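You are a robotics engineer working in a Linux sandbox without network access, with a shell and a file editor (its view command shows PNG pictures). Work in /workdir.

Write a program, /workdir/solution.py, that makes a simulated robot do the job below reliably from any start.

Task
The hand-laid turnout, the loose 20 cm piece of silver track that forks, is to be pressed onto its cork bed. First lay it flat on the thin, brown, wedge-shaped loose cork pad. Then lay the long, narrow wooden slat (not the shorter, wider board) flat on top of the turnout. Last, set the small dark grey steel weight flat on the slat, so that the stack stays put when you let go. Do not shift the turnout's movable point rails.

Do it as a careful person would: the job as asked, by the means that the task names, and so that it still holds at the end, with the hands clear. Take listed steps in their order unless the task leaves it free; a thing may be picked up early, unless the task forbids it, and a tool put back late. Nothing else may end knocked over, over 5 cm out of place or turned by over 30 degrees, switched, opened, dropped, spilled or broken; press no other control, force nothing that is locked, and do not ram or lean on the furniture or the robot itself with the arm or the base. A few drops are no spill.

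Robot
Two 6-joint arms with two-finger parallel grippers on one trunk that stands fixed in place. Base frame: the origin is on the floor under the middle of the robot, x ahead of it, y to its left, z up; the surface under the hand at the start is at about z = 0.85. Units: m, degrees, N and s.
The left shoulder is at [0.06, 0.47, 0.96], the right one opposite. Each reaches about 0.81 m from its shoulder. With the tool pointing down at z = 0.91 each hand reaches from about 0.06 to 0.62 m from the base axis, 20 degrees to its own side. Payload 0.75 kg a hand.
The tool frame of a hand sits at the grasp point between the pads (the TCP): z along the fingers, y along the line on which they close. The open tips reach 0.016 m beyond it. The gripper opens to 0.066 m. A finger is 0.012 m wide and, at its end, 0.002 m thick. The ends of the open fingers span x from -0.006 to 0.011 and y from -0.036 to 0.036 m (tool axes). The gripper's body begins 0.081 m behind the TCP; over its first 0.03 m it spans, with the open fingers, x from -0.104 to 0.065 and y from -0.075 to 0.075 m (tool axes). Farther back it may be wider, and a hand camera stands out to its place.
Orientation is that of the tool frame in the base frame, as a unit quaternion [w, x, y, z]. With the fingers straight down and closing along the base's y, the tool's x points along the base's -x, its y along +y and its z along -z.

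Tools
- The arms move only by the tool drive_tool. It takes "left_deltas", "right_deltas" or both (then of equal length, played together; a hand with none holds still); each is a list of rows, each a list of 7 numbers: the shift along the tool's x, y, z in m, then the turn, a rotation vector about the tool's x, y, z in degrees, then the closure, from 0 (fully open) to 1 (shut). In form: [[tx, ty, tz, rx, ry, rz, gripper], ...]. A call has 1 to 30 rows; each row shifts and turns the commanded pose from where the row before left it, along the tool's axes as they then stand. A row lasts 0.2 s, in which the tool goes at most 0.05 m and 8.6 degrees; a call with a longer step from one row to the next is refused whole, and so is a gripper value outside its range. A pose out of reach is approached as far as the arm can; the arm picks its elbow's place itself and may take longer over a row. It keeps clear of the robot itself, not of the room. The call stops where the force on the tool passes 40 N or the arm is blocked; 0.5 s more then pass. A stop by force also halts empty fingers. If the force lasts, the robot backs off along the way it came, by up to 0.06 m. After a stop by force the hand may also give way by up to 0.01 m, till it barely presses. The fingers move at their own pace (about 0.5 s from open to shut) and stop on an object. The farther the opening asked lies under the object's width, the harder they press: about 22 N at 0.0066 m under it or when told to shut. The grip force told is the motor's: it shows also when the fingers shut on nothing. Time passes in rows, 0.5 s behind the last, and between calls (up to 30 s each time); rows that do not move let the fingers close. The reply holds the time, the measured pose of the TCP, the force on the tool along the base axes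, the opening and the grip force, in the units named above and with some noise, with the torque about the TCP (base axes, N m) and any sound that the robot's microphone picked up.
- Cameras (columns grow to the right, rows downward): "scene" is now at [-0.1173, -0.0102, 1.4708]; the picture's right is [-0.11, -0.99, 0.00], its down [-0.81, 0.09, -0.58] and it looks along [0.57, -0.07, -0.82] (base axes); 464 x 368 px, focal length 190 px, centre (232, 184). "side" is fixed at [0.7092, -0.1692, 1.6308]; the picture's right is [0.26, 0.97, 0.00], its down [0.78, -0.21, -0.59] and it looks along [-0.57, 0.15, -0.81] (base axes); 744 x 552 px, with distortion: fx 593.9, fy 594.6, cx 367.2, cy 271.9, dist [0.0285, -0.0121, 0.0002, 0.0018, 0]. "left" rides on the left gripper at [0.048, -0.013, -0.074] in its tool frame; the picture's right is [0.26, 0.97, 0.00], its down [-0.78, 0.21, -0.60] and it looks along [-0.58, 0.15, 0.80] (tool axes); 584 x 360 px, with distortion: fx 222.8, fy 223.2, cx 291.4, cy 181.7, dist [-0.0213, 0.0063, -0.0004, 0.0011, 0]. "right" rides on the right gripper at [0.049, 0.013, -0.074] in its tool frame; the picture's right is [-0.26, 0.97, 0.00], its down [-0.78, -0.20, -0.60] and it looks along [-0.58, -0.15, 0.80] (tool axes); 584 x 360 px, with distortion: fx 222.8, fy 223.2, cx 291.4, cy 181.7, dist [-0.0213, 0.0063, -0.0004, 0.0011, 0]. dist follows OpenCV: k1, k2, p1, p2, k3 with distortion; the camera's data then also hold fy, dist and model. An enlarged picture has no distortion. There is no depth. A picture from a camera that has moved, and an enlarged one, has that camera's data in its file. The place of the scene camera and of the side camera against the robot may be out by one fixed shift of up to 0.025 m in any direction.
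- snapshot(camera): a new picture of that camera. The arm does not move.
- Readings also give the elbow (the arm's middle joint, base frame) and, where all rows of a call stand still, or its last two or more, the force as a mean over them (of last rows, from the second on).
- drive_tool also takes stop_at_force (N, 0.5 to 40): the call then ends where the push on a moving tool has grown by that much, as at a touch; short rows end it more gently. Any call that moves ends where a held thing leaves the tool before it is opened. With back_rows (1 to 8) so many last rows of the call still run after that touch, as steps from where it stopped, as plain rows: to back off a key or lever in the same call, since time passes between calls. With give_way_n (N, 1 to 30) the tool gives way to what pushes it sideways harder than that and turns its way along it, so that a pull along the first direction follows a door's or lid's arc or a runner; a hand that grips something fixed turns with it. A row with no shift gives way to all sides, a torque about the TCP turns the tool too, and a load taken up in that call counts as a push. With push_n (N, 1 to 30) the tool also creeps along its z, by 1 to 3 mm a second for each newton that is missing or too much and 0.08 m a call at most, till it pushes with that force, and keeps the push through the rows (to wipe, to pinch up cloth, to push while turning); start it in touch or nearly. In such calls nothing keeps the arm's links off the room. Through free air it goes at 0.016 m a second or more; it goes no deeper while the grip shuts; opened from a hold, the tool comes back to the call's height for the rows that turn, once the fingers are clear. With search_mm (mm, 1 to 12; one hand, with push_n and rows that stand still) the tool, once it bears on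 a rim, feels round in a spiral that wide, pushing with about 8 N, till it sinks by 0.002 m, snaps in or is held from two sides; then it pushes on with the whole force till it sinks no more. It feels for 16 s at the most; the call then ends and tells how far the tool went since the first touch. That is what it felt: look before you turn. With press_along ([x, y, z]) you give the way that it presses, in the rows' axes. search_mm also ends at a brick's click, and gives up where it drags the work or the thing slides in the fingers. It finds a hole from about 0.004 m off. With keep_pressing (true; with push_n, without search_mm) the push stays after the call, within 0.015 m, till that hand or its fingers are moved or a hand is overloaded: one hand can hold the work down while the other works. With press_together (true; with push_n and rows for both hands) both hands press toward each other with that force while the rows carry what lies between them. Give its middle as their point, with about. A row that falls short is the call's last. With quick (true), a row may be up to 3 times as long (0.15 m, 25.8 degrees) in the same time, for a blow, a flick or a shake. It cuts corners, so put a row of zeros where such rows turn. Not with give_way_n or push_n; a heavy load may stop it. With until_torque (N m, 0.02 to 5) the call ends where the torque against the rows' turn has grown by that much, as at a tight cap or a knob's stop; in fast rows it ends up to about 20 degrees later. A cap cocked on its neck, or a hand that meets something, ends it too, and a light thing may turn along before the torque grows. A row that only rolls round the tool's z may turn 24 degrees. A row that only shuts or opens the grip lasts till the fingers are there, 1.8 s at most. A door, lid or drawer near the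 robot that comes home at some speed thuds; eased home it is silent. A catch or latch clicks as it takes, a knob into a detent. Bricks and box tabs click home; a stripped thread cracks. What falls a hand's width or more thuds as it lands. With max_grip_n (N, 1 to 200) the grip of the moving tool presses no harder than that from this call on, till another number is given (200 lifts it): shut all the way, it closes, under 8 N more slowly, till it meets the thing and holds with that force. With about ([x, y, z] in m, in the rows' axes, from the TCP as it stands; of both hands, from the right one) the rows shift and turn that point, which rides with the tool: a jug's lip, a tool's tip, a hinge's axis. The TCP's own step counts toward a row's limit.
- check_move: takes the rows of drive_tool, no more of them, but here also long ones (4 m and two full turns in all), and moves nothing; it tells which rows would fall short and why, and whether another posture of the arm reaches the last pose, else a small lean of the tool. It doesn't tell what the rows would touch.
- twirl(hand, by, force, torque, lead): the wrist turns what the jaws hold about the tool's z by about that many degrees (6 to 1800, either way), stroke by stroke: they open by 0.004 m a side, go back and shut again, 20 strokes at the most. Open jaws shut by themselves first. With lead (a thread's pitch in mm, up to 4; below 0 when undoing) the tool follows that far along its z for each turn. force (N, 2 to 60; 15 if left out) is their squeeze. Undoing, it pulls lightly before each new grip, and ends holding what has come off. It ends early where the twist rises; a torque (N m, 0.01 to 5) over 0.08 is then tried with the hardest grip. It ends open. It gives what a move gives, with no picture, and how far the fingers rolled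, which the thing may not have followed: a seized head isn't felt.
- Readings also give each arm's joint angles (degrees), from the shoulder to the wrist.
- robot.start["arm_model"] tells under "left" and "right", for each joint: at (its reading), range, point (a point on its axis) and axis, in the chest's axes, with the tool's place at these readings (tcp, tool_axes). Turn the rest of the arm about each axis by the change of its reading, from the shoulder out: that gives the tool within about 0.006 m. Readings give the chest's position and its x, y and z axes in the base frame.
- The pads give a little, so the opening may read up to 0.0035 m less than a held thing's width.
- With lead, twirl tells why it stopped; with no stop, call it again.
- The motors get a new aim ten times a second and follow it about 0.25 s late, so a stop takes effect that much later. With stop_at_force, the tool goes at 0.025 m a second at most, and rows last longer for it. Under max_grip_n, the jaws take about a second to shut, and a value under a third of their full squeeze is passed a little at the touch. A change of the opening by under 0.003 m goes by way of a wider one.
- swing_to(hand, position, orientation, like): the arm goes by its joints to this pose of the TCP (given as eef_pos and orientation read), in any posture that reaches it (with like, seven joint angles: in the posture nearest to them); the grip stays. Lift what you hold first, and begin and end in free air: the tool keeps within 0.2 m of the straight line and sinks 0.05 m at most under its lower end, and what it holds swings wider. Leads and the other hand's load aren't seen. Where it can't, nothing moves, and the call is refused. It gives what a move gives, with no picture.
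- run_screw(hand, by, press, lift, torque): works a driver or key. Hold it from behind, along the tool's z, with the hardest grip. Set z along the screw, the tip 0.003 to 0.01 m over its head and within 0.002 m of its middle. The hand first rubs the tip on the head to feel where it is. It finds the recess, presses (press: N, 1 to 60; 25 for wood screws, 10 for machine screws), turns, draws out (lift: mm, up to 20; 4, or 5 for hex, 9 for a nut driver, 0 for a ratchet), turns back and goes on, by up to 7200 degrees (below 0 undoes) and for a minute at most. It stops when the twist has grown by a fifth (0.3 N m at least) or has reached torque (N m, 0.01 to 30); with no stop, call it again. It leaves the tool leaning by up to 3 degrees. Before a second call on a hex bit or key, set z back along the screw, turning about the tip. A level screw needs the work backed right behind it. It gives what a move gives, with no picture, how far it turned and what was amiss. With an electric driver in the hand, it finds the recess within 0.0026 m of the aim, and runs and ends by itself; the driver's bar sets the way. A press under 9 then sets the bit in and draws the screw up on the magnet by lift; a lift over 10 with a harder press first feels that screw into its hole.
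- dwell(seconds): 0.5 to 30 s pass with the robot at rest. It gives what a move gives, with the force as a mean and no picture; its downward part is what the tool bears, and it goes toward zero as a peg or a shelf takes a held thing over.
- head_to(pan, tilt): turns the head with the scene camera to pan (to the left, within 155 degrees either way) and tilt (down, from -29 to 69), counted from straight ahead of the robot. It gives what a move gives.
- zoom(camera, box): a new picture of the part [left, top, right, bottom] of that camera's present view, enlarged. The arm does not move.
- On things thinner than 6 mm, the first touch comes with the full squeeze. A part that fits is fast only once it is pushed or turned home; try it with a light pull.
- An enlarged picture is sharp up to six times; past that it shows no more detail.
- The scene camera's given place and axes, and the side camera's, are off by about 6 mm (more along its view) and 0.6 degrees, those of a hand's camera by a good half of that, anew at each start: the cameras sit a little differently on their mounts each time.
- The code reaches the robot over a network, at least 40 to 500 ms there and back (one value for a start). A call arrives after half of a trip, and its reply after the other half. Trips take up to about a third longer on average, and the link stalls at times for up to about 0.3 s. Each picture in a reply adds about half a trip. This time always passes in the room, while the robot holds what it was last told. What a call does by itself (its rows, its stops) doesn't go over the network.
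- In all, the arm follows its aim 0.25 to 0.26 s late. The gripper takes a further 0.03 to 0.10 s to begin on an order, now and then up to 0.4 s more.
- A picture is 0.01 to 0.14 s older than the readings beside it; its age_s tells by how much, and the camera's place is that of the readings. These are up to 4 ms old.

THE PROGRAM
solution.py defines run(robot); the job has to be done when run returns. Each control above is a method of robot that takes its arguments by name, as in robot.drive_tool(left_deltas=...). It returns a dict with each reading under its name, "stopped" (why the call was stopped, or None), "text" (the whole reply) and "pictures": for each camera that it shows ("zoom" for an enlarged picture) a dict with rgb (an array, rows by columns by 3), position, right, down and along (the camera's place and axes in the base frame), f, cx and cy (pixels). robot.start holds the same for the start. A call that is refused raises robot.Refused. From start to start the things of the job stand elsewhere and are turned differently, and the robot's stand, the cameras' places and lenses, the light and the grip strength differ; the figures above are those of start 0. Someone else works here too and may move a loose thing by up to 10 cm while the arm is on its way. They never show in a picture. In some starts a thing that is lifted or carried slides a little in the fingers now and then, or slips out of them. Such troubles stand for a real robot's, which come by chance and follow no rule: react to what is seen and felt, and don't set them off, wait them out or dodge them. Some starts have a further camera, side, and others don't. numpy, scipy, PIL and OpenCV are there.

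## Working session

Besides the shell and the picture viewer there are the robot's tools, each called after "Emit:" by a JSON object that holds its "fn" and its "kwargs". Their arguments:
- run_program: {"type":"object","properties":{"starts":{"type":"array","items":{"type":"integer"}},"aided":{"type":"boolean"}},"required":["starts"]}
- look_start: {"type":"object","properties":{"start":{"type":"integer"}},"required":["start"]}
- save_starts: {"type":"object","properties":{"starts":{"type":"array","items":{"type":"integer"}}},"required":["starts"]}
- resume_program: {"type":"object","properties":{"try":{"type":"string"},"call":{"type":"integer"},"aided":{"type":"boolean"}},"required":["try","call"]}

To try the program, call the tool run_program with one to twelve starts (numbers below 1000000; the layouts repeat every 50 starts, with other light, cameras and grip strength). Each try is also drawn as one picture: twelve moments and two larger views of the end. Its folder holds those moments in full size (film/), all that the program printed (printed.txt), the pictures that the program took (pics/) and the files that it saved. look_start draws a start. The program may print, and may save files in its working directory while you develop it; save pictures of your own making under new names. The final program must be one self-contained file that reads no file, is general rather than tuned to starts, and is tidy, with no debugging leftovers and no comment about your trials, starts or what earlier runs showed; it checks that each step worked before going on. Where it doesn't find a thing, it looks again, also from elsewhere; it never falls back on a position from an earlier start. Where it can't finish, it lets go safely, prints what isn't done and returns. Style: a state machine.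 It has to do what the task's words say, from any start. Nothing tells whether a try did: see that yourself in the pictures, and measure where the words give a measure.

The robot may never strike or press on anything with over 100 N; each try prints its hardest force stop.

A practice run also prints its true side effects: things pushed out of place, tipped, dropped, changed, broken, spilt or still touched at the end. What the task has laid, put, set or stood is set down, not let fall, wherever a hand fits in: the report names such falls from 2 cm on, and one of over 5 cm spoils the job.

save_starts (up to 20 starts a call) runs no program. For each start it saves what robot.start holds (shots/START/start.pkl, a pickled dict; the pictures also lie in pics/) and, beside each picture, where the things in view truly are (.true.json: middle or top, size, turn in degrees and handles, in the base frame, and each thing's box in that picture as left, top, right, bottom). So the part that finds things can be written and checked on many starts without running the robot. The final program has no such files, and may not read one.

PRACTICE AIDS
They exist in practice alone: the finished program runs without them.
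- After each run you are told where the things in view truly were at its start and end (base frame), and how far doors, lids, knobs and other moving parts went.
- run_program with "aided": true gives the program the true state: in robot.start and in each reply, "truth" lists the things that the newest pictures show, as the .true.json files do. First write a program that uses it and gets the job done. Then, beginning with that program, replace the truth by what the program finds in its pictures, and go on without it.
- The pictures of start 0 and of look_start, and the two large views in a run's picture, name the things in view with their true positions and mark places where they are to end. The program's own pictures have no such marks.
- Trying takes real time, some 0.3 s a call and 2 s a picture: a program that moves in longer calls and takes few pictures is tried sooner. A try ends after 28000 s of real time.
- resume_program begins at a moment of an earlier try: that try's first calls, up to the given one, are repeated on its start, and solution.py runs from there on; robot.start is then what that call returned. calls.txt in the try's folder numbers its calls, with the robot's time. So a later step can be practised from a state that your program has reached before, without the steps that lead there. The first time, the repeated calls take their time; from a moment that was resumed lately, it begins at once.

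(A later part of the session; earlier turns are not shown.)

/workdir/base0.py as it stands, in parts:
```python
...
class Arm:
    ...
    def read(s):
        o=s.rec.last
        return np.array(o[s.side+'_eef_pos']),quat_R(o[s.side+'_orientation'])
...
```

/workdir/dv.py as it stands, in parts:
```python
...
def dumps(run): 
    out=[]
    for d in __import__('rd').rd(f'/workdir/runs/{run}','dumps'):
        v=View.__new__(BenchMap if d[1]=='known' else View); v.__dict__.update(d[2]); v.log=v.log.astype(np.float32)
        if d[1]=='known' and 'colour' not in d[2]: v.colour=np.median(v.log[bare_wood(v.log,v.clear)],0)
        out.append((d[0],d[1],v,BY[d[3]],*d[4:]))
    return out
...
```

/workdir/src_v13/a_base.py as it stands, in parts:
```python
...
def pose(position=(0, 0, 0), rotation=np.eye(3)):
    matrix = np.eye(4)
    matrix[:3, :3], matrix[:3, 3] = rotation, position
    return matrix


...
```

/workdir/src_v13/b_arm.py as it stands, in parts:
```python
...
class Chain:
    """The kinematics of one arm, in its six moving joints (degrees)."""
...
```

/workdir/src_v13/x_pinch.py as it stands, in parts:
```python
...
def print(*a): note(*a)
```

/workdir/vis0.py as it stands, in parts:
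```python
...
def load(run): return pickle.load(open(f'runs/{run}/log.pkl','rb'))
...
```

```bash
cd /workdir; cat src/a_shapes.py; cat build.sh mkfinal.py src/dev.py; ls runs | tail -15; ls runs/*039* | head -40
```

```text
# ---------------------------------------------------------------- the things of the job

# From the logarithms of red, green and blue to lightness (which counts little), yellowness and redness.
HUES = np.float32([[1 / 12, 0.5, 0.7], [1 / 12, 0.5, -0.7], [1 / 12, -1, 0]])


class Shape:
    """A flat thing with one straight side, given by its widths (to the left) at stations along it, in mm.

    Its frame lies in the middle of its underside, with x toward the wider end. Its tint is its
    colour against the bench top's, in HUES; its mix of the HUES is higher on it than around it.
    """

    def __init__(self, name, stations, widths, height, tint, tolerance, mix=None, rim_height=None,
                 fringe=0, grips=(0,), overhang=0):
        def midway(station, half):
            """The frame midway between the sides over a stretch of them, and the width there."""
            near, middle, far = np.interp((station - half, station, station + half), stations, widths)
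            return level_pose(station / 1000, middle / 2000, 0, np.degrees((far - near) / 4 / half)), abs(middle) / 1000

        self.name, self.height, self.face = name, height / 1000, pose((0, 0, (rim_height or height) / 1000))
        self.tint, self.tolerance, self.mix = np.array(tint), tolerance, mix
        self.length = (stations[-1] - stations[0] + 2 * overhang) / 1000
        self.period = 180 if widths[0] == widths[-1] else 360
        frame, self.width = midway(0, stations[-1])
        self.holds = [(inverse(frame) @ hold, width) for hold, width in (midway(station, 5) for station in grips)]
        corners = [(stations[0], 0, 0), (stations[-1], 0, 0)] + [(x, y, 0) for x, y in zip(stations, widths)][::-1]
        self.corners = carry(inverse(frame), np.array(corners) / 1000)
        rim, normals = [], []
        outline = self.corners @ (1, 1j, 0)
        for first, side in zip(outline, np.roll(outline, -1) - outline):
            count = int(abs(side) / (0.003 if abs(side.real) > abs(side.imag) else 0.002))
            rim += [first + side * (k + 1) / (count + 1) for k in range(count)]
            normals += [-1j * side / abs(side) * np.sign(widths[0])] * count
        self.normals = np.array(normals)
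        self.rim = np.array(rim) - 1j * self.normals.imag * fringe / 1000

    def _shade(self, view, colours, seen, xs, ys):
        """A value that is higher on the thing than around it: its mix, or else the likeness to its colour."""
        if self.mix:
            return colours @ np.float32(self.mix)
        if isinstance(view, BenchMap):
            own = view.colour @ HUES + self.tint
        else:               # a hand casts shadows, so the colour along the thing's middle line stands in
            core = seen & (np.abs(xs) < 0.42 * self.length)[:, None] & (np.abs(ys) < 0.27 * self.width)
            near = np.exp(-np.abs(xs[:, None] - xs) / 0.004)
            own = (near @ (colours * core[..., None]).sum(1) / (near @ core.sum(1) + 1e-30)[:, None])[:, None]
        return np.float32(0.5 / (1 + np.square((masked_blur(colours, seen, 1) - own) / 0.075).sum(2)))

    def _edges(self, view, frame, xs, ys, sigma):
        """Which way the shade falls off in a plane, as arrows of length 0 to 1, and where that is seen."""
        cell = xs[1] - xs[0]
        pixels = cell * view.focal[0] / np.linalg.norm(view.eye - frame[:3, 3])
        colours, seen = view.sample(plane_points(frame, xs, ys), blur(view.log @ HUES, max(0.3, 0.4 * pixels)),
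                                    view.clear)
        shade = masked_blur(self._shade(view, colours, seen, xs, ys), seen, sigma / cell)
        if self.mix:        # wipes out thin lines, such as a neighbour's shaded side
            shade = cv2.morphologyEx(shade, cv2.MORPH_OPEN, disc(int(0.003 / cell)))
        steps = np.stack([cv2.Sobel(shade, -1, 0, 1), cv2.Sobel(shade, -1, 1, 0)], -1) * -0.31 * sigma / cell
        seen = shrink(seen, int(sigma / cell) + 1)
        steps *= seen[..., None]
        strongest = cv2.dilate(np.linalg.norm(steps, axis=2), disc(int(1.5 * sigma / cell)))
        return np.float32(np.dstack([steps / np.hypot(strongest, 0.07)[..., None], seen]))

    def _matcher(self, view, place, margin):
        """A function that tells how well rims (complex, in the face's plane) show, and how much of each is in view."""
        cell = 0.0005
        xs, ys = [np.arange(-half, half, cell) for half in np.abs(self.corners).max(0)[:2] + margin]
        field = self._edges(view, place @ self.face, xs, ys, 0.0012)

        def match(rims, normals):
            spots = (rims - xs[0] - 1j * ys[0]) / cell
            found = cv2.remap(field, np.float32(spots.imag), np.float32(spots.real), cv2.INTER_LINEAR)
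            return ((found[..., 0] + 1j * found[..., 1]) * np.conj(normals)).real.mean(1), found[..., 2].mean(1)
        return match

    def fit(self, view, place, reach=0.006, scale=1):
        """The best place near the given one, how well the rim shows there, and how much of it is in view."""
        match = self._matcher(view, place, 2 * reach + 0.008)
        steps, best = LATTICE * (1, 1, 2 / self.length), np.zeros(3)
        for span in (reach, reach / 4, reach / 16):
            tries = best + span * steps
            spin = np.exp(1j * tries[:, 2:])
            support, share = match(scale * self.rim * spin + tries[:, :1] + 1j * tries[:, 1:2], self.normals * spin)
            index = (support - 0.01 * np.square(tries * (1, 1, self.length / 2) / reach).sum(1)).argmax()
            best = tries[index]
        found = place @ level_pose(*best[:2], 0, np.degrees(best[2]))
        return found, support[index] / max(share[index], 0.1), share[index]

    def fit_in_fingers(self, view, place):
        """The place of a bevelled, dark thing that may have slid along and down between the fingers."""
        view = copy.copy(view)
        view.clear = np.ones_like(view.clear)
        eye = carry(inverse(place @ self.face), view.eye)
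        foot = eye @ (1, 1j, 0)
        along, down = np.mgrid[-0.018:0.018:0.0005, -0.003:0.017:0.00025].reshape(2, -1, 1)
        rims = foot + (0.97 * self.rim + along - foot) * eye[2] / (eye[2] + down)
        support, _ = self._matcher(view, place, 0.025)(rims, self.normals)
        best = support.argmax()
        note('   in fingers %.1f %.1f %.2f' % (1e3 * along[best, 0], 1e3 * down[best, 0], support[best]))
        return place @ pose((along[best, 0], 0, -down[best, 0])) if support[best] > 0.55 else place

    def _candidates(self, bench, count=4):
        """The likeliest places on the bench, whichever way the thing is turned."""
        cell = 0.0025
        xs, ys = np.arange(0.14, 0.68, cell), np.arange(-0.46, 0.48, cell)
        margin = int(self.length / 2 / cell) + 4
        field = self._edges(bench, raised(self.face, BENCH_Z), xs, ys, cell)
        along, across = np.pad(field[..., 0], margin), np.pad(field[..., 1], margin)
        best, yaws = np.zeros((2, len(xs), len(ys)), np.float32)
        for yaw in np.arange(0, self.period, 0.7 / self.length):
            spin, score = np.exp(1j * np.radians(yaw)), np.zeros_like(best)
            for point, normal in zip(self.rim[::2] * spin / cell, self.normals[::2] * spin):
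                row, column = round(point.real) + margin, round(point.imag) + margin
                window = np.s_[row:row + len(xs), column:column + len(ys)]
                score += cv2.addWeighted(along[window], normal.real, across[window], normal.imag, 0)
            yaws[score > best], best = yaw, np.maximum(best, score)
        places = []
        for _ in range(count):
            row, column = np.unravel_index(best.argmax(), best.shape)
            places += [level_pose(xs[row], ys[column], BENCH_Z, yaws[row, column] + flip)
                       for flip in range(0, self.period, 180)]
            cv2.circle(best, (int(column), int(row)), int(0.03 / cell), 0, -1)
        return places

    def _off_colour(self, bench, place):
        """How far the colour within the rim is from the thing's own."""
        inside = np.outer((0.2, 0.5, 0.8), self.rim)
        points = carry(place @ self.face, np.stack([inside.real, inside.imag, 0 * inside.real], -1))
        colours, seen = bench.sample(points, blur(bench.log, 1), bench.clear)
        if seen.sum() < 10:
            return 0
        return np.linalg.norm((np.median(colours[seen], 0) - bench.colour) @ HUES - self.tint)

    def find(self, bench, expected=None, least=0.66):
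        """The best place on a map that has the thing's colour and shows its outline at least so well, or None.

        Where the thing is expected, less of its outline has to be in view.
        """
        best, top = None, least
        for guess in ([] if expected is None else [expected]) + self._candidates(bench):
            place, score, share = self.fit(bench, guess)
            score -= 0.15 * (1 - share)
            in_view = share > (0.2 if guess is expected else 0.55)
            if score > top and in_view and self._off_colour(bench, place) < self.tolerance:
                best, top = place, score
        note('   find', self.name, None if best is None else (best[:3, 3] * 1e3, round(yaw_of(best), 1)), '%.2f' % top)
        return best

    def apparent_size(self, bench):
        """How large the thing looks on a map, against its true size; None if it is not found."""
        place = self.find(bench)
        if place is not None:
            return max(np.arange(0.94, 1.062, 0.0025), key=lambda scale: self.fit(bench, place, 0.004, scale)[1])

    def offset(self, place, other):
        """How far another place is from this one: lengthwise, sideways (m) and turned (degrees)."""
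        relative = inverse(place) @ other
        return np.array([relative[0, 3], relative[1, 3], wrap(yaw_of(relative), self.period)])

    def near(self, place, other, limits):
        return all(np.abs(self.offset(place, other)) < limits)

    def footprint(self, place, margin=0.0):
        """The corners of the convex area that the thing covers, with a margin around it."""
        half = np.abs(self.corners[:, 0]).max()
        corners = self.corners * (self.length / 2 / half, 1, 0)
        return carry(place, corners + margin * np.sign(corners))

    def body(self, place, margin):
        footprint = self.footprint(place, margin)
        return np.vstack([footprint, footprint + place[:3, 2] * self.height])


PAD = Shape("cork pad", (-59.5, 59.5), (27.5, 43.5), 3, tint=(-0.089, 0.124, 0.033), tolerance=0.045)
TURNOUT = Shape("turnout", (-87, -60, -30, 0, 40, 90), (-17.5, -18, -19.5, -23.2, -29.3, -36.8), 3,
                tint=(-0.125, -0.16, -0.028), tolerance=0.13, mix=(-1.8, -0.85, 0), rim_height=0.2,
                fringe=0.5, grips=(-37, -47, 20, 42, 72, 82, -65), overhang=13)
SLAT = Shape("slat", (-84, 84), (32, 32), 4, tint=(-0.038, 0.088, 0), tolerance=0.035,
             grips=(0, -15, 15, -30, 30, -50, 50))
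WEIGHT = Shape("weight", (-25, 25), (25, 25), 20, tint=(-0.075, -0.37, -0.078), tolerance=0.1, mix=(0, -1, 0))
STACK = (PAD, TURNOUT, SLAT, WEIGHT)
POINT_RAILS = [(x, y, 0) for x in (-0.1, 0.005) for y in (-0.012, 0.012)]     # their area, in the turnout's frame


def below(shape):
    """The thing that this one is to lie on."""
    return STACK[STACK.index(shape) - 1]


def overlap(first, second):
    """Whether two footprints overlap."""
    hulls = [cv2.convexHull(np.float32(1000 * corners[:, :2])) for corners in (first, second)]
    return cv2.intersectConvexConvex(*hulls)[0] > 1
cd /workdir/src; cat a_base.py a_shapes.py b_arm.py c_job.py dev.py > ../solution.py; python3 -m py_compile ../solution.py
import re
head = '''"""Presses a hand-laid turnout onto its cork bed: turnout on the pad, slat on the turnout, weight on the slat.

The head's camera gives a map of the bench, on which the four things are found by outline and colour.
The arms' readings are not exact enough for such thin things, so each hand finds its true pose by
matching the wood grain in its own camera against that map. `Job` is the state machine: it surveys
the bench, carries the lowest thing that is not yet on its seat, and surveys again until all is seen
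to be in place. Any trouble leads back to a fresh survey.
"""

'''
tail = '''

def run(robot):
    Job(robot).run()
'''
body = ''.join(open('src/' + n).read() for n in ('a_base.py', 'a_shapes.py', 'b_arm.py', 'c_job.py'))
body = ''.join(l for l in body.splitlines(True) if not re.match(r'\s*note\(', l))
open('solution.py', 'w').write(head + body + tail)


import pickle, time, traceback
np.set_printoptions(suppress=True, linewidth=200, precision=2)
CLOCK = [0, 0]
def note(*a, dump=None):
    if dump:
        v = dump[1]
        if dump[0] != 'known':
            with open('dumps.seq', 'ab') as f: pickle.dump((CLOCK[0], dump[0], dict(log=v.log.astype(np.float16), clear=v.clear, pose=v.pose, focal=v.focal, centre=v.centre, distortion=v.distortion), *dump[2:]), f)
        return
    open('trace.txt', 'a').write('%3d %5.1f ' % tuple(CLOCK) + ' '.join(map(str, a)) + '\n')
class Recorder:
    def __init__(s, robot):
        s._r = robot; s.start = robot.start; s.Refused = robot.Refused; s.keep('start', {}, robot.start)
    def keep(s, *item):
        with open('log.seq', 'ab') as f: pickle.dump(item, f)
    def __getattr__(s, name):
        def call(**k):
            o = getattr(s._r, name)(**k); s.keep(name, k, o); CLOCK[:] = CLOCK[0] + 1, o.get('t', CLOCK[1]); return o
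        return call
def run(robot):
    try:
        Job(Recorder(robot)).run()
    except Exception:
        traceback.print_exc(); note(traceback.format_exc())
038_start809
038_start816
038_start822
038_start828
038_start834
039_start40
039_start41
039_start42
039_start43
039_start44
039_start45
039_start46
039_start47
039_start48
039_start49
runs/039_start40:
calls.txt
film
film.png
pics
printed.txt
solution.py

runs/039_start41:
calls.txt
film
film.png
pics
printed.txt
solution.py

runs/039_start42:
calls.txt
film
film.png
pics
printed.txt
solution.py

runs/039_start43:
calls.txt
film
film.png
pics
printed.txt
solution.py

runs/039_start44:
calls.txt
film
film.png
pics
printed.txt
solution.py
```

View /workdir/runs/039_start46/film.png

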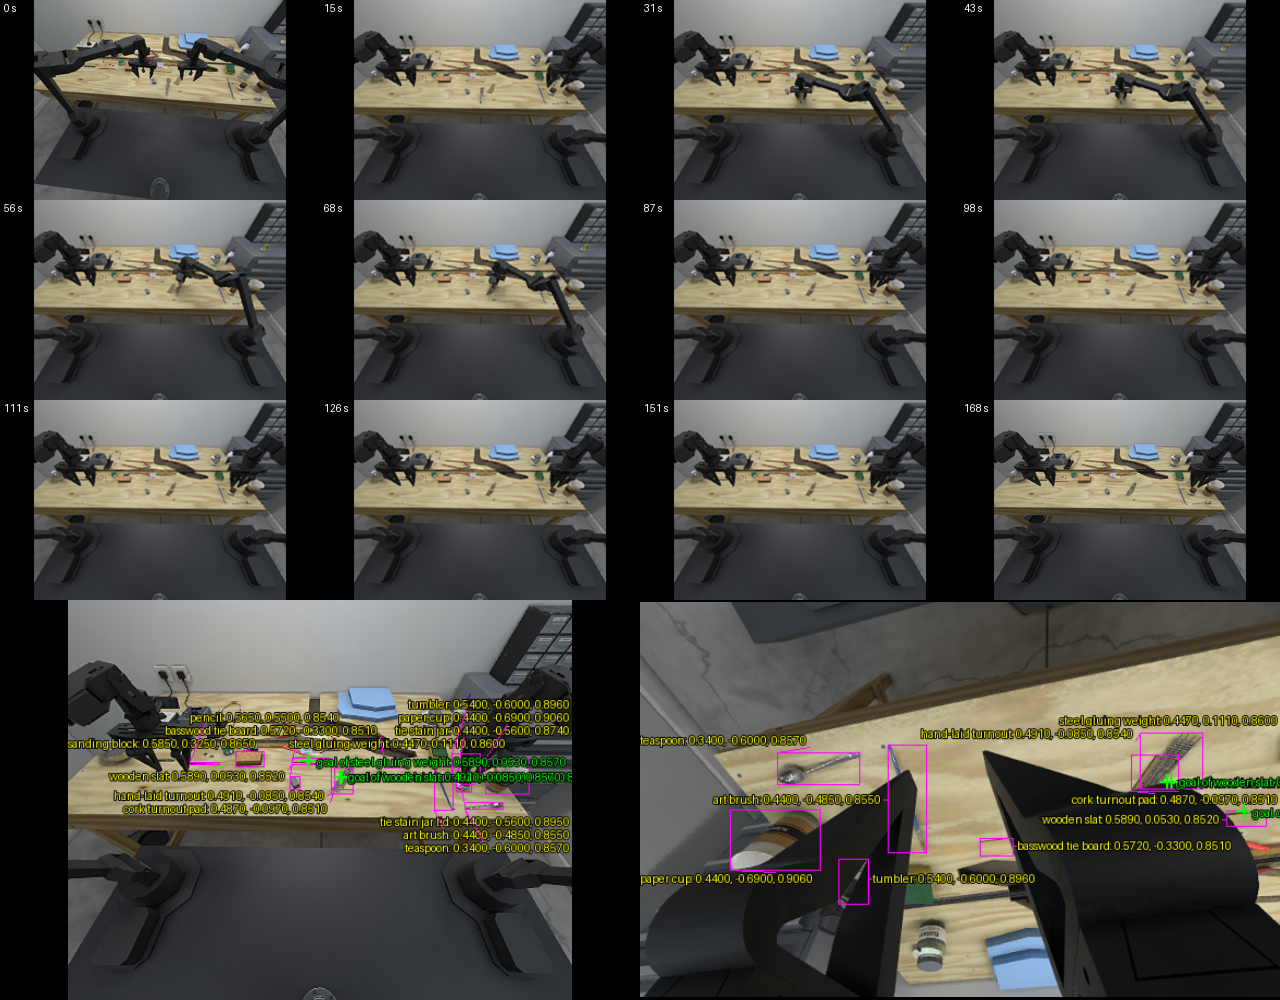

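```bash
cd /workdir; cat runs/039_start46/printed.txt | head -30; cat src/a_base.py | head -90; cat t63.py
```

```text
decide: no hand can bring the slat to its place
decide: no hand can bring the slat to its place
decide: no hand can bring the slat to its place
decide: no hand can bring the slat to its place
decide: no hand can bring the slat to its place
decide: no hand can bring the slat to its place
decide: no hand can bring the slat to its place
decide: no hand can bring the slat to its place
decide: no hand can bring the slat to its place
decide: no hand can bring the slat to its place
decide: no hand can bring the slat to its place
decide: no hand can bring the slat to its place
decide: no hand can bring the slat to its place
decide: no hand can bring the slat to its place
decide: no hand can bring the slat to its place
decide: no hand can bring the slat to its place
decide: no hand can bring the slat to its place
Not done: the slat is not seen lying on the turnout.
Not done: the weight is not seen lying on the slat.
import copy
from itertools import product

import cv2
import numpy as np
from scipy.optimize import least_squares
from scipy.spatial.transform import Rotation

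BENCH_Z = 0.85
TIP = np.array([0.003, 0, 0.0157])     # the middle between the fingertips, from the TCP
HAND_LENGTH = 0.2                      # from the wrist to the TCP
FULL_OPENING = 0.066


# ---------------------------------------------------------------- poses (4 x 4 matrices)

def pose(position=(0, 0, 0), rotation=np.eye(3)):
    matrix = np.eye(4)
    matrix[:3, :3], matrix[:3, 3] = rotation, position
    return matrix


def turn(vector):
    """Rotation matrix of a rotation vector in degrees."""
    return cv2.Rodrigues(np.radians(np.array(vector, float)))[0]


def turn_vector(rotation):
    return Rotation.from_matrix(rotation).as_rotvec(degrees=True)


def level_pose(x, y, z, yaw):
    return pose((x, y, z), turn((0, 0, yaw)))


def yaw_of(matrix):
    return np.degrees(np.arctan2(matrix[1, 0], matrix[0, 0]))


def wrap(angle, period=360):
    return (angle + period / 2) % period - period / 2


def raised(matrix, height):
    return pose((0, 0, height)) @ matrix


def carry(matrix, points):
    return np.asarray(points, float) @ matrix[:3, :3].T + matrix[:3, 3]


def inverse(matrix):
    return np.linalg.inv(matrix)


def gap(a, b):
    """Shift (m) and turn (degrees) that lead from pose a to pose b."""
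    return b[:3, 3] - a[:3, 3], turn_vector(b[:3, :3] @ a[:3, :3].T)


def between(a, b, share):
    shift, spin = gap(a, b)
    return pose(a[:3, 3] + share * shift, turn(share * spin) @ a[:3, :3])


FINGERS_DOWN = pose(rotation=np.diag([-1.0, 1.0, -1.0]))


# ---------------------------------------------------------------- pictures

def blur(image, sigma):
    return cv2.GaussianBlur(image, (0, 0), sigma)


def masked_blur(image, mask, sigma):
    mask = np.float32(mask if image.ndim == 2 else np.dstack([mask] * 3))
    return blur(image * mask, sigma) / (blur(mask, sigma) + 1e-4)


def disc(radius):
    return cv2.getStructuringElement(cv2.MORPH_ELLIPSE, (2 * radius + 1, 2 * radius + 1))


def shrink(mask, radius):
    return cv2.erode(mask.astype(np.uint8), disc(radius)) > 0


def grow(mask, radius):
    return cv2.dilate(mask.astype(np.uint8), disc(radius)) > 0

import pickle,sys,os,collections
src=sys.argv[1]
exec(''.join(open(f'/workdir/{src}/'+f).read() for f in ('a_base.py','a_shapes.py','b_arm.py','c_job.py')))
def note(*a,dump=None): pass
BY={s.name:s for s in STACK}
def one(rec):
    run,b,places,ad=rec; C=collections.Counter(); log=[]
    sc=Scene.__new__(Scene); sc.bench=BenchMap.__new__(BenchMap); sc.bench.__dict__.update(b); sc.places={BY[k]:v for k,v in places.items()}; sc.earlier={}
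    arms=[]
    for d in ad:
        a=Arm.__new__(Arm); a.__dict__.update(d); a.chain=Chain.__new__(Chain); a.chain.__dict__.update(d['chain']); arms.append(a)
    job=Job.__new__(Job); job.scene=sc; job.arms=arms; job.failed=[]; job.carries=0; job.weight_tipped=False
    sc.grey_before=None; job.slat_missed=False
    while sc.unseated() and job.carries<12:
        job.decide(); g=job.grip; arm,s=g.arm,g.shape; hand=g.hand(sc.places[s]); job.held=inverse(hand)@sc.places[s]
        def put(h):
            for t in arm.route(h): arm.joints=arm.joints_for(t,arm.joints)
        arm.joints=arm.chain.solve(arm.upright(0.26,0.37,1.12),arm.chain.rest); put(raised(hand,0.024))
        def move(*goals,step=0.02,free=True):
            hs=arm.route(*goals,step=0.005)
            for p,q in zip(hs,hs[1:]):
                fp=s.footprint(q@job.held); dl=np.linalg.norm(q[:3,3]-p[:3,3])
                tags=[o for o in STACK if o is not s and overlap(fp,o.footprint(sc.places[o]))]
                up=[o.name for o in tags if STACK.index(o)>STACK.index(s)]
                key=(s.name,'over '+up[-1] if up else 'over stack' if tags else 'free'); C[key]+=dl
                if up: C[('run',run)]+=dl
            for t in hs[::4]+hs[-1:]: arm.joints=arm.joints_for(t,arm.joints)
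        arm.move=move; arm.settle=lambda *a:None; job.confirm=lambda *a:None; job.check_load=lambda:None
        job.transport(); sc.places[s]=job.goal; C[('n','carries')]+=1
    sc.places={BY[k]:v for k,v in places.items()}; sc.places[WEIGHT]=sc.places[PAD]@pose((0,0.035,0))
    o=min(plan_tipping(sc,arms,[]),key=lambda o:o[0]); print(run,'%.1f'%o[0],o[1].arm.side,o[1].flip,o[1].pitch,np.round(o[2][:3,3]*1e3,1),np.round(turn_vector(level_pose(0,0,0,-yaw_of(o[2]))[:3,:3]@o[2][:3,:3])))
    return C
if __name__=='__main__':
    from multiprocessing import Pool
    cv2.setNumThreads(1)
    R=pickle.load(open('scenes.pkl','rb'))[:int(sys.argv[2])]
    with Pool(2) as p: C=sum(p.map(one,R),collections.Counter())
    for k in sorted(C): print(k,'%.3f'%(C[k]/(1 if k[0]=='run' else len(R))))
```

```bash
cd /workdir; ls shots | sort -n | tr '\n' ' '; ls shots/0 shots/0/pics; python3 - <<'E'
import json,glob
d=json.load(open(glob.glob('/workdir/shots/0/**/*scene*.true.json',recursive=True)[0]))
print(json.dumps(d)[:1500])
E
```

```text
0 1 2 3 4 5 6 7 8 9 10 11 12 13 14 15 16 17 18 19 20 21 22 23 24 25 26 27 28 29 shots/0:
pics
start.pkl

shots/0/pics:
000_left.json
000_left.png
000_left.true.json
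000_right.json
000_right.png
000_right.true.json
000_scene.json
000_scene.png
000_scene.true.json
000_side.json
000_side.png
000_side.true.json
{"time_s": 0.0, "things": [{"name": "hand-laid turnout", "centre": [0.309, -0.06, 0.851], "size": [0.037, 0.003, 0.202], "yaw": -90.0, "tilt": 90, "foot_top_z": [0.85, 0.853], "box": [224, 170, 233, 211]}, {"name": "cork turnout pad", "centre": [0.403, -0.261, 0.851], "size": [0.12, 0.044, 0.003], "yaw": -115.0, "tilt": 0, "foot_top_z": [0.85, 0.853], "box": [260, 162, 290, 173]}, {"name": "wooden slat", "centre": [0.411, 0.111, 0.852], "size": [0.168, 0.032, 0.004], "yaw": -118.0, "tilt": 0, "foot_top_z": [0.85, 0.854], "box": [168, 163, 207, 181]}, {"name": "steel gluing weight", "centre": [0.227, 0.066, 0.86], "size": [0.05, 0.025, 0.02], "yaw": -136.0, "tilt": 0, "foot_top_z": [0.85, 0.87], "box": [190, 201, 206, 216]}, {"name": "point blades", "centre": [0.276, -0.052, 0.852], "moves": "turns", "axis": [0.0, 0.0, -1.0], "pivot": [0.31, -0.053, 0.852], "now": 0.0, "shut_open": [0.0, 1.0]}, {"name": "sanding block", "centre": [0.485, 0.275, 0.865], "size": [0.11, 0.062, 0.03], "yaw": -86.0, "tilt": 0, "foot_top_z": [0.85, 0.88], "box": [133, 151, 163, 168]}, {"name": "tie stub", "centre": [0.535, 0.074, 0.851], "size": [0.005, 0.007, 0.001], "yaw": -40.0, "tilt": 0, "foot_top_z": [0.85, 0.851]}, {"name": "glue spreader", "centre": [0.56, 0.08, 0.852], "size": [0.136, 0.077, 0.004], "yaw": -90.0, "tilt": 0, "foot_top_z": [0.85, 0.854], "box": [185, 143, 210, 152]}, {"name": "scrap of sandpaper", "centre": [0.57, 0.026, 0.852], "corners": [[0.605, 0.001, 0.85], [0.599, 0.061
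```

Emit:
{"fn": "save_starts", "kwargs": {"starts": [30,31,32,33,34,35,36,37,38,39,40,41,42,43,44,45,46,47,48,49]}}

```text
shots/30: start.pkl, pics/000_scene.true.json, pics/000_right.true.json, pics/000_left.true.json, pics/000_side.true.json
shots/31: start.pkl, pics/000_scene.true.json, pics/000_right.true.json, pics/000_left.true.json, pics/000_side.true.json
shots/32: start.pkl, pics/000_scene.true.json, pics/000_right.true.json, pics/000_left.true.json, pics/000_side.true.json
shots/33: start.pkl, pics/000_scene.true.json, pics/000_right.true.json, pics/000_left.true.json, pics/000_side.true.json
shots/34: start.pkl, pics/000_scene.true.json, pics/000_right.true.json, pics/000_left.true.json, pics/000_side.true.json
shots/35: start.pkl, pics/000_scene.true.json, pics/000_right.true.json, pics/000_left.true.json, pics/000_side.true.json
shots/36: start.pkl, pics/000_scene.true.json, pics/000_right.true.json, pics/000_left.true.json, pics/000_side.true.json
shots/37: start.pkl, pics/000_scene.true.json, pics/000_right.true.json, pics/000_left.true.json, pics/000_side.true.json
shots/38: start.pkl, pics/000_scene.true.json, pics/000_right.true.json, pics/000_left.true.json, pics/000_side.true.json
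shots/39: start.pkl, pics/000_scene.true.json, pics/000_right.true.json, pics/000_left.true.json, pics/000_side.true.json
shots/40: start.pkl, pics/000_scene.true.json, pics/000_right.true.json, pics/000_left.true.json, pics/000_side.true.json
shots/41: start.pkl, pics/000_scene.true.json, pics/000_right.true.json, pics/000_left.true.json, pics/000_side.true.json
shots/42: start.pkl, pics/000_scene.true.json, pics/000_right.true.json, pics/000_left.true.json, pics/000_side.true.json
shots/43: start.pkl, pics/000_scene.true.json, pics/000_right.true.json, pics/000_left.true.json, pics/000_side.true.json
shots/44: start.pkl, pics/000_scene.true.json, pics/000_right.true.json, pics/000_left.true.json, pics/000_side.true.json
shots/45: start.pkl, pics/000_scene.true.json, pics/000_right.true.json, pics/000_left.true.json, pics/000_side.true.json
shots/46: start.pkl, pics/000_scene.true.json, pics/000_right.true.json, pics/000_left.true.json, pics/000_side.true.json
shots/47: start.pkl, pics/000_scene.true.json, pics/000_right.true.json, pics/000_left.true.json, pics/000_side.true.json
shots/48: start.pkl, pics/000_scene.true.json, pics/000_right.true.json, pics/000_left.true.json, pics/000_side.true.json
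shots/49: start.pkl, pics/000_scene.true.json, pics/000_right.true.json, pics/000_left.true.json, pics/000_side.true.json
```

```bash
cd /workdir; cat > t78.py <<'E'
import json,glob,pickle,sys
src='src'
exec(''.join(open(f'/workdir/{src}/'+f).read() for f in ('a_base.py','a_shapes.py','b_arm.py','c_job.py')))
def note(*a,dump=None): pass
for k in range(50):
    T={}
    for f in glob.glob(f'shots/{k}/pics/*.true.json'):
        for t in json.load(open(f))['things']: T[t['name']]=t
    st=pickle.load(open(f'shots/{k}/start.pkl','rb'))
    sh=[Chain(st['arm_model'][s],pose(st['chest position'],np.array(st['chest axes']).T)).points[1] for s in ('left','right')]
    row='%2d '%k
    for n in ('cork turnout pad','hand-laid turnout','wooden slat','steel gluing weight'):
        if n not in T: row+=' %22s'%'-'; continue
        c=np.array(T[n]['centre']); d=min(np.hypot(*(c-s)[:2]) for s in sh)
        row+='  | %4.0f %4.0f %4.0f d%4.0f'%(c[0]*1e3,c[1]*1e3,T[n]['yaw'],d*1e3)
    b=T.get('basswood tie board')
    print(row, np.round(sh[0],3) if k==0 else '', b and (b['centre'][:2],b['yaw']))
E
python3 t78.py
```

```text
 0   |  403 -261 -115 d 402  |  309  -60  -90 d 480  |  411  111 -118 d 502  |  227   66 -136 d 437 [0.06 0.47 0.96] ([0.472, -0.38], -90.0)
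 1   |  454  -94  156 d 545  |  359  -10  -90 d 549  |  422  186  -27 d 460  |  441   77    9 d 547  None
 2   |  307 -247 -102 d 333  |  359  -60  -90 d 507  |  454  108  -75 d 535  |  369  104   73 d 479  ([0.522, -0.38], -90.0)
 3   |  302 -117   75 d 428  |  309   40  -90 d 497  |  477   77  104 d 573  |  215  106  127 d 396  ([0.472, -0.28], -90.0)
 4   |  336  -61   45 d 493  |  409   40  -90 d 554  |  458  274   98 d 444  |  438  107   42 d 524  ([0.572, -0.28], -90.0)
 5   |  366 -191  -11 d 414  |  359  -60  -90 d 507  |  395  201  123 d 429  |  288   60    4 d 469  ([0.522, -0.38], -90.0)
 6   |  359 -203   94 d 401  |  359  -10  -90 d 549  |  447  192   -7 d 476  |  327   84 -121 d 469  ([0.522, -0.33], -90.0)
 7   |  315 -157 -140 d 404  |  359  -10  -90 d 549  |  398  222    5 d 419  |  493   50  -14 d 603  ([0.522, -0.33], -90.0)
 8   |  406 -148  -92 d 473  |  359   40  -90 d 524  |  414  251    0 d 416  |  336  131   21 d 437  ([0.522, -0.28], -90.0)
 9   |  437 -160   76 d 488  |  359  -60  -90 d 507  |  427  237 -102 d 435  |  300  151   91 d 399  ([0.522, -0.38], -90.0)
10   |  455  -35  -16 d 588  |  359   40  -90 d 524  |  435  172    4 d 479  |  360  259   65 d 367  ([0.522, -0.28], -90.0)
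11   |  295 -114    2 d 427  |  309  -10  -90 d 523  |  417  205  168 d 445  |  265  197  -25 d 341  ([0.472, -0.33], -90.0)
12   |  248 -216   82 d 316  |  309  -60  -90 d 479  |  398  151 -171 d 465  |  357   83  -30 d 488  ([0.472, -0.38], -90.0)
13   |  371 -110   36 d 476  |  359  -10  -90 d 549  |  504  130  124 d 559  |  369  118  108 d 468  ([0.522, -0.33], -90.0)
14   |  346 -197   81 d 396  |  309  -10  -90 d 523  |  399  184   26 d 443  |  240  153  171 d 364  ([0.472, -0.33], -90.0)
15   |  288 -166  -90 d 380  |  359  -60  -90 d 507  |  432   59   65 d 554  |  303   76  153 d 463  ([0.522, -0.38], -90.0)
16   |  366 -172   40 d 427  |  409   40  -90 d 554  |  462  261 -163 d 453  |  486  162  -79 d 526  ([0.572, -0.28], -90.0)
17   |  466 -208  -73 d 483  |  359  -60  -90 d 507  |  401  143 -116 d 472  |  391  -13   -5 d 564  ([0.522, -0.38], -90.0)
18   |  433 -214   35 d 452  |  359  -60  -90 d 507  |  445  177   91 d 484  |  343   97  141 d 468  ([0.522, -0.38], -90.0)
19   |  404 -184  -81 d 447  |  309  -60  -90 d 480  |  411  137  180 d 484  |  419   41  174 d 559  ([0.472, -0.38], -90.0)
20   |  436 -187  -50 d 471  |  359  -10  -90 d 549  |  499   39   96 d 615  |  420   88 -108 d 525  ([0.522, -0.33], -90.0)
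21   |  314  -45 -148 d 495  |  359   40  -90 d 524  |  489  163 -149 d 527  |  282  136  -75 d 401  ([0.522, -0.28], -90.0)
22   |  270  -63 -134 d 458  |  309   40  -90 d 497  |  352  280   81 d 348  |  386  107  -16 d 488  ([0.472, -0.28], -90.0)
23   |  429 -158 -157 d 483  |  359  -10  -90 d 549  |  519   98  -98 d 591  |  370  111   91 d 474  ([0.522, -0.33], -90.0)
24   |  454 -171 -161 d 495  |  409  -10  -90 d 578  |  562  112  108 d 617  |  468  203   68 d 488  ([0.572, -0.33], -90.0)
25   |  444 -234  135 d 451  |  359  -60  -90 d 507  |  375  107    1 d 481  |  347   -1  -73 d 550  ([0.522, -0.38], -90.0)
26   |  414 -167  -21 d 466  |  409  -60  -90 d 538  |  497   58  -71 d 601  |  362  106   58 d 473  ([0.572, -0.38], -90.0)
27   |  323 -267   81 d 332  |  409  -60  -90 d 538  |  462   90  140 d 553  |  313  125   97 d 428  None
28   |  413 -151  157 d 476  |  359  -10  -90 d 549  |  510   86  -81 d 592  |  294   45   25 d 485  ([0.522, -0.33], -90.0)
29   |  241 -129  -14 d 386  |  309  -60  -90 d 480  |  442   59   57 d 561  |  333   57  -40 d 495  ([0.472, -0.38], -90.0)
30   |  464 -109   96 d 542  |  409   40  -90 d 554  |  532  135   22 d 579  |  408  226  -71 d 425  ([0.572, -0.28], -90.0)
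31   |  460 -151  -39 d 512  |  359   40  -90 d 524  |  364  158 -176 d 435  |  348  228  -99 d 376  ([0.522, -0.28], -90.0)
32   |  345 -182  106 d 405  |  359  -10  -90 d 549  |  391  189  179 d 434  |  414  102  -12 d 510  ([0.522, -0.33], -90.0)
33   |  405 -220  -25 d 426  |  359  -10  -90 d 549  |  498  169  -73 d 532  |  255   61  -75 d 453  ([0.522, -0.33], -90.0)
34   |  437 -171 -148 d 481  |  359  -10  -90 d 549  |  408  171   87 d 459  |  342  202  166 d 389  ([0.522, -0.33], -90.0)
35   |  432 -163  133 d 483  |  359  -10  -90 d 549  |  407  208  113 d 435  |  318  131  115 d 426  ([0.522, -0.33], -90.0)
36   |  360 -113  -48 d 466  |  359  -10  -90 d 549  |  375  155  -85 d 445  |  304   81   74 d 459  ([0.522, -0.33], -90.0)
37   |  371  -82    8 d 497  |  359   40  -90 d 524  |  418  232 -145 d 430  |  486  110   81 d 558  ([0.522, -0.28], -90.0)
38   |  318 -218   41 d 361  |  359  -60  -90 d 508  |  466  112   -4 d 541  |  354    2    6 d 553  ([0.522, -0.38], -90.0)
39   |  452 -280  -57 d 436  |  409  -60  -90 d 538  |  479   61   -2 d 586  |  343   39   87 d 516  ([0.572, -0.38], -90.0)
40   |  330 -148   68 d 420  |  359   40  -90 d 524  |  432  272   69 d 421  |  364  107  -43 d 473  ([0.522, -0.28], -90.0)
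41   |  456 -203  -56 d 478  |  359  -60  -90 d 508  |  474   88    6 d 563  |  421  160  108 d 476  ([0.522, -0.38], -90.0)
42   |  401 -193 -110 d 439  |  309  -60  -90 d 480  |  450  117   79 d 526  |  378   71  -85 d 510  ([0.472, -0.38], -90.0)
43   |  404 -135   46 d 480  |  309   40  -90 d 497  |  298  206  112 d 356  |  207  227 -117 d 284  ([0.472, -0.28], -90.0)
44   |  465 -156 -127 d 513  |  359  -60  -90 d 508  |  427   79   85 d 536  |  283   69  -74 d 459  ([0.522, -0.38], -90.0)
45   |  412 -144  137 d 480  |  309  -10  -90 d 523  |  479  109  -74 d 553  |  275  175 -139 d 365  ([0.472, -0.33], -90.0)
46   |  488  -95  151 d 569  |  409  -10  -90 d 577  |  589   53   86 d 673  |  447  111   25 d 528  ([0.572, -0.33], -90.0)
47   |  326 -173  105 d 399  |  409  -60  -90 d 539  |  583   44  101 d 675  |  449   47  175 d 575  ([0.572, -0.38], -90.0)
48   |  344 -184  -80 d 403  |  359  -10  -90 d 549  |  399  198   17 d 435  |  398   62  106 d 530  ([0.522, -0.33], -90.0)
49   |  276 -209   41 d 339  |  309  -10  -90 d 523  |  308  224  -41 d 349  |  347   84   36 d 481  ([0.472, -0.33], -90.0)
```

```bash
cd /workdir; grep -l "is not where it was" runs/*/printed.txt | wc -l; grep -h "is not where it was" runs/*/printed.txt | sort | uniq -c; grep -l "cork pad is not where" runs/*/printed.txt | tr '\n' ' '; echo; ls runs | wc -l; cat sm.py; cat src/x_odd.py; df -h /workdir | tail -1; ls -la *.pkl
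```

```text
65
     18 approach: the slat is not where it was
     58 approach: the turnout is not where it was
      4 approach: the weight is not where it was
      1 full -30 0 FAILED the turnout is not where it was
      1 full 10 0 FAILED the turnout is not where it was
      1 g12 10 0 FAILED the turnout is not where it was
      1 g7 -30 0 FAILED the turnout is not where it was
      1 g7 -50 FAILED the turnout is not where it was
      2 g7 10 0 FAILED the turnout is not where it was
      2 stage 10 0 FAILED the turnout is not where it was
      1 transport: the cork pad is not where it was
      8 transport: the slat is not where it was
runs/013_start10/printed.txt 
201
# one-line summary per try of a run
import sys,glob,pickle,re,numpy as np
N={'hand-laid turnout':'T','cork turnout pad':'P','wooden slat':'S','steel gluing weight':'W'}
for d in sorted(glob.glob(f'runs/{sys.argv[1]}_start*'),key=lambda d:int(d.split('start')[1])):
    try: L=__import__('rd').rd(d)
    except Exception as e: print(d,'no log'); continue
    cur={}; first={}; bl=[]
    for n,k,o in L:
        for t in o.get('truth') or []:
            cur[t['name']]=t; first.setdefault(t['name'],t)
            if t['name']=='point blades': bl.append(t['now'])
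    tr=open(d+'/trace.txt').read(); out=d[5:]+' calls %d carries %d'%(len(L),tr.count('PLAN'))
    if cur:
        g={v:cur[k] for k,v in N.items()}
        def fr(k):
            yaw=g[k]['yaw']+{'T':86.85,'P':3.8}.get(k,0); h=np.exp(1j*np.radians(yaw)); return complex(*g[k]['centre'][:2])-h*{'T':(0.08-7.24j)/1e3,'P':3.81j/1e3}.get(k,0),h
        for a,b in ('PT','TS','SW'):
            (p,h),(q,h2)=fr(a),fr(b); e=(q-p)/h*1e3; ang=np.angle(h2/h,deg=True); ang=ang if b=='T' else (ang+90)%180-90
            out+=' %s(%.0f %.1f %.0f z%.0f)'%(b,e.real,e.imag,ang,g[b]['centre'][2]*1e3)
        out+=' padmove %.0f blades %s/%s'%(1e3*np.linalg.norm(np.subtract(g['P']['centre'],first['cork turnout pad']['centre'])),bl[-1] if bl else None,max(map(abs,bl)) if bl else None)
    print(out,'|','; '.join(m[0]+' '+m[1][:60] for m in re.findall(r'(\d+)\s+[\d.]+ TROUBLE (.*)',tr)),'| regfail',tr.count('failed True'),'EXC' if 'Traceback' in tr else '')

# fault injection (development only): things are let go at odd places on and beside their seats
import zlib
Job.MAX_CARRIES = 45
ODD = {}
def odd_list(robot):
    rng = np.random.default_rng(zlib.crc32(np.asarray(robot.start['pictures']['left']['rgb']).tobytes()[:3000]) + ODD_SEED)
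    u, s = rng.uniform, lambda: rng.choice([-1, 1])
    kinds = dict(T1=lambda: (u(-15, 15), s() * u(3, 8), s() * u(7, 20)), T2=lambda: (s() * u(22, 40), u(-8, 8), u(-12, 12)),
                 T3=lambda: (u(-20, 20), s() * u(14, 32), u(-10, 10)),
                 S1=lambda: (u(-15, 15), u(-6, 6), s() * u(7, 30)), S2=lambda: (u(-20, 20), s() * u(36, 39), 0),
                 S3=lambda: (u(-20, 20), s() * u(8, 33), u(-10, 10)))
    out = {TURNOUT: [], SLAT: [], WEIGHT: []}
    for kind in ODD_KINDS(rng):
        x, y, a = kinds[kind]()
        if kind == 'S2': a = np.sign(y) * 3.8
        out[TURNOUT if kind[0] == 'T' else SLAT].append((kind, x, y, a))
    return out
_hand_at_goal = Job.hand_at_goal
def hand_at_goal(self):
    if not ODD: ODD.update(odd_list(self.robot))
    shape = self.grip.shape
    if self.purpose == 'seat' and ODD[shape]:
        _, x, y, a = ODD[shape][0]
        seat = self.scene.seat(shape); on_seat = inverse(seat) @ self.goal
        return self.grip.arm.leaning(seat @ level_pose(x / 1e3, y / 1e3, 0, a) @ on_seat @ inverse(self.held))
    return _hand_at_goal(self)
Job.hand_at_goal = hand_at_goal
_set_down = Job.set_down
def set_down(self):
    shape = self.grip.shape; old = self.scene.places[shape]
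    out = _set_down(self)
    if self.purpose == 'seat' and ODD[shape]:
        note('INJECT %s %.0f %.0f %.0f' % ODD[shape].pop(0)); self.scene.places[shape] = old
    return out
Job.set_down = set_down
/dev/vda        252G  8.3G   73G  11% /
-rw-r--r-- 1 agent agent   7262 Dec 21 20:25 det.pkl
-rw-r--r-- 1 agent agent 473384 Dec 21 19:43 jl.pkl
-rw-r--r-- 1 agent agent 322349 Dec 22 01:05 known.pkl
```

```bash
cd /workdir; grep -c "is not where it was" runs/*/printed.txt | grep -v ":0" | sed 's/runs\///; s/\/printed.txt//' | tr '\n' ' '; echo; ls runs/*/log.seq | wc -l; cat rd.py; cat t73.py; sed -n 90,319p src/a_base.py | grep -n "def \|class " 
```

```text
007_start0:1 007_start5:2 007_start6:1 008_start2:1 008_start5:6 008_start55:1 009_start52:1 012_start0:1 012_start5:6 012_start6:1 012_start7:1 012_start9:6 013_start1:8 013_start10:2 013_start11:1 013_start8:1 013_start9:1 015_start16:1 015_start21:1 015_start24:1 016_start14:1 016_start15:1 016_start18:1 016_start19:1 016_start22:1 017_start52:1 018_start51:1 018_start54:1 018_start57:1 018_start70:1 019_start59:1 019_start61:2 019_start64:1 020_start58:1 020_start71:1 022_start53:1 022_start55:4 022_start64:1 023_start55:1 023_start68:1 023_start73:1 023_start76:1 023_start79:1 024_start66:1 024_start78:1 025_start66:1 025_start72:1 025_start79:6 026_start55:1 026_start76:1 026_start79:1 027_start53:1 027_start73:1 028_start711:1 029_start30:1 029_start31:1 029_start32:1 029_start33:1 029_start34:1 030_start33:1 038_start805:1 038_start809:1 038_start828:1 039_start42:1 039_start45:1 
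16
import pickle,os
def rd(d,name='log'):
    if os.path.exists(f'{d}/{name}.pkl'): return pickle.load(open(f'{d}/{name}.pkl','rb'))
    out=[]
    with open(f'{d}/{name}.seq','rb') as f:
        while True:
            try: out.append(pickle.load(f))
            except Exception: return out
# one line per carry: plan, what else moved, trouble
import sys,re,glob,numpy as np
from rd import rd
NM={'hand-laid turnout':'T','cork turnout pad':'P','wooden slat':'S','steel gluing weight':'W'}
def one(d,show_all=False):
    tr=[l.split() for l in open(d+'/trace.txt')]
    st=[];cur={}
    for n,k,o in rd(d):
        for t in o.get('truth') or []:
            if t['name'] in NM: cur[NM[t['name']]]=np.array([*(1e3*np.array(t['centre'])),t.get('yaw',0),t.get('tilt',0)])
            if t['name']=='point blades' and t.get('now') is not None: cur['b']=t['now']
        st.append(dict(cur))
    P=[i for i,w in enumerate(tr) if len(w)>2 and w[2]=='PLAN']+[len(tr)]
    print('==',d[5:]); odd=False
    for a,b in zip(P,P[1:]):
        w=tr[a]; c0=int(w[0]); c1=int(tr[b][0]) if b<len(tr) else len(st)-1; me=w[3][0].upper()
        s='%d %s %s %s p%s %s c%s'%(c0,me,w[4][0],w[6],w[10],w[11],w[w.index('cost')+1])
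        flag=False
        for x in tr[a:b]:
            if 'footing' in x: s+=' lv'+''.join(re.findall(r'\[(.*?)\]',' '.join(x))[-1].replace('.','').split())
            if 'INJECT' in x: s+=' >>'+' '.join(x[3:])
            if 'TROUBLE' in x: s+=' !'+' '.join(x[3:]).replace('the held thing left the tool; the commanded pose is now the measured one','slip')[-42:]; flag=True
            if 'slid' in x: s+=' '+' '.join(x[2:])
        for k in 'PTSW':
            dv=st[c1][k]-st[c0][k]; m=np.hypot(*dv[:2]); r=(dv[3]+90)%180-90
            if (k!=me or w[11]=='slide') and (m>1.6 or abs(r)>1.5): s+=' %s moved %.0f/%.0f'%(k,m,r); flag=True
        tl=[abs((x[me][4]+45)%90-45) for x in st[c0:c1+1]]
        if max(tl)>6: s+=' tilt%d'%max(tl)
        bl=[x.get('b',0) for x in st[c0:c1+1]]
        if max(bl)-min(bl)>0.05: s+=' BLADES %.1f..%.1f..%.1f @%d'%(bl[0],max(bl),bl[-1],c0+next(i for i,v in enumerate(bl) if abs(v-bl[0])>0.05)); flag=True
        if flag or odd or show_all or '>>' in s: print('  ',s)
        odd='>>' in s or (flag and '!' in s) or w[11]=='slide'
for d in sorted(glob.glob('runs/'+sys.argv[1]+'*')): one(d,len(sys.argv)>2)
6:def plane_points(frame, xs, ys):
12:class View:
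15:    def __init__(self, picture):
25:    def eye(self):
28:    def project(self, points):
39:    def covered_by(self, points):
44:    def without(self, points):
50:    def hide_fingers(self):
57:    def fit_fingers(self, opening):
79:    def sample(self, points, image, mask):
86:def bare_wood(log, valid):
97:def grain(grey, mask, sigma):
103:def pose_jacobian(rays, slope_x, slope_y):
109:class BenchMap(View):
118:    def __init__(self, views):
141:    def distance_to(self, mask):
145:        def look_up(places):
151:    def _window(self, view, cell):
166:    def _lay(view, grey, wood, points):
173:    def _search(self, view, grey, wood):
190:    def register(self, view, search=False):
223:def camera_tilt(equations):
```

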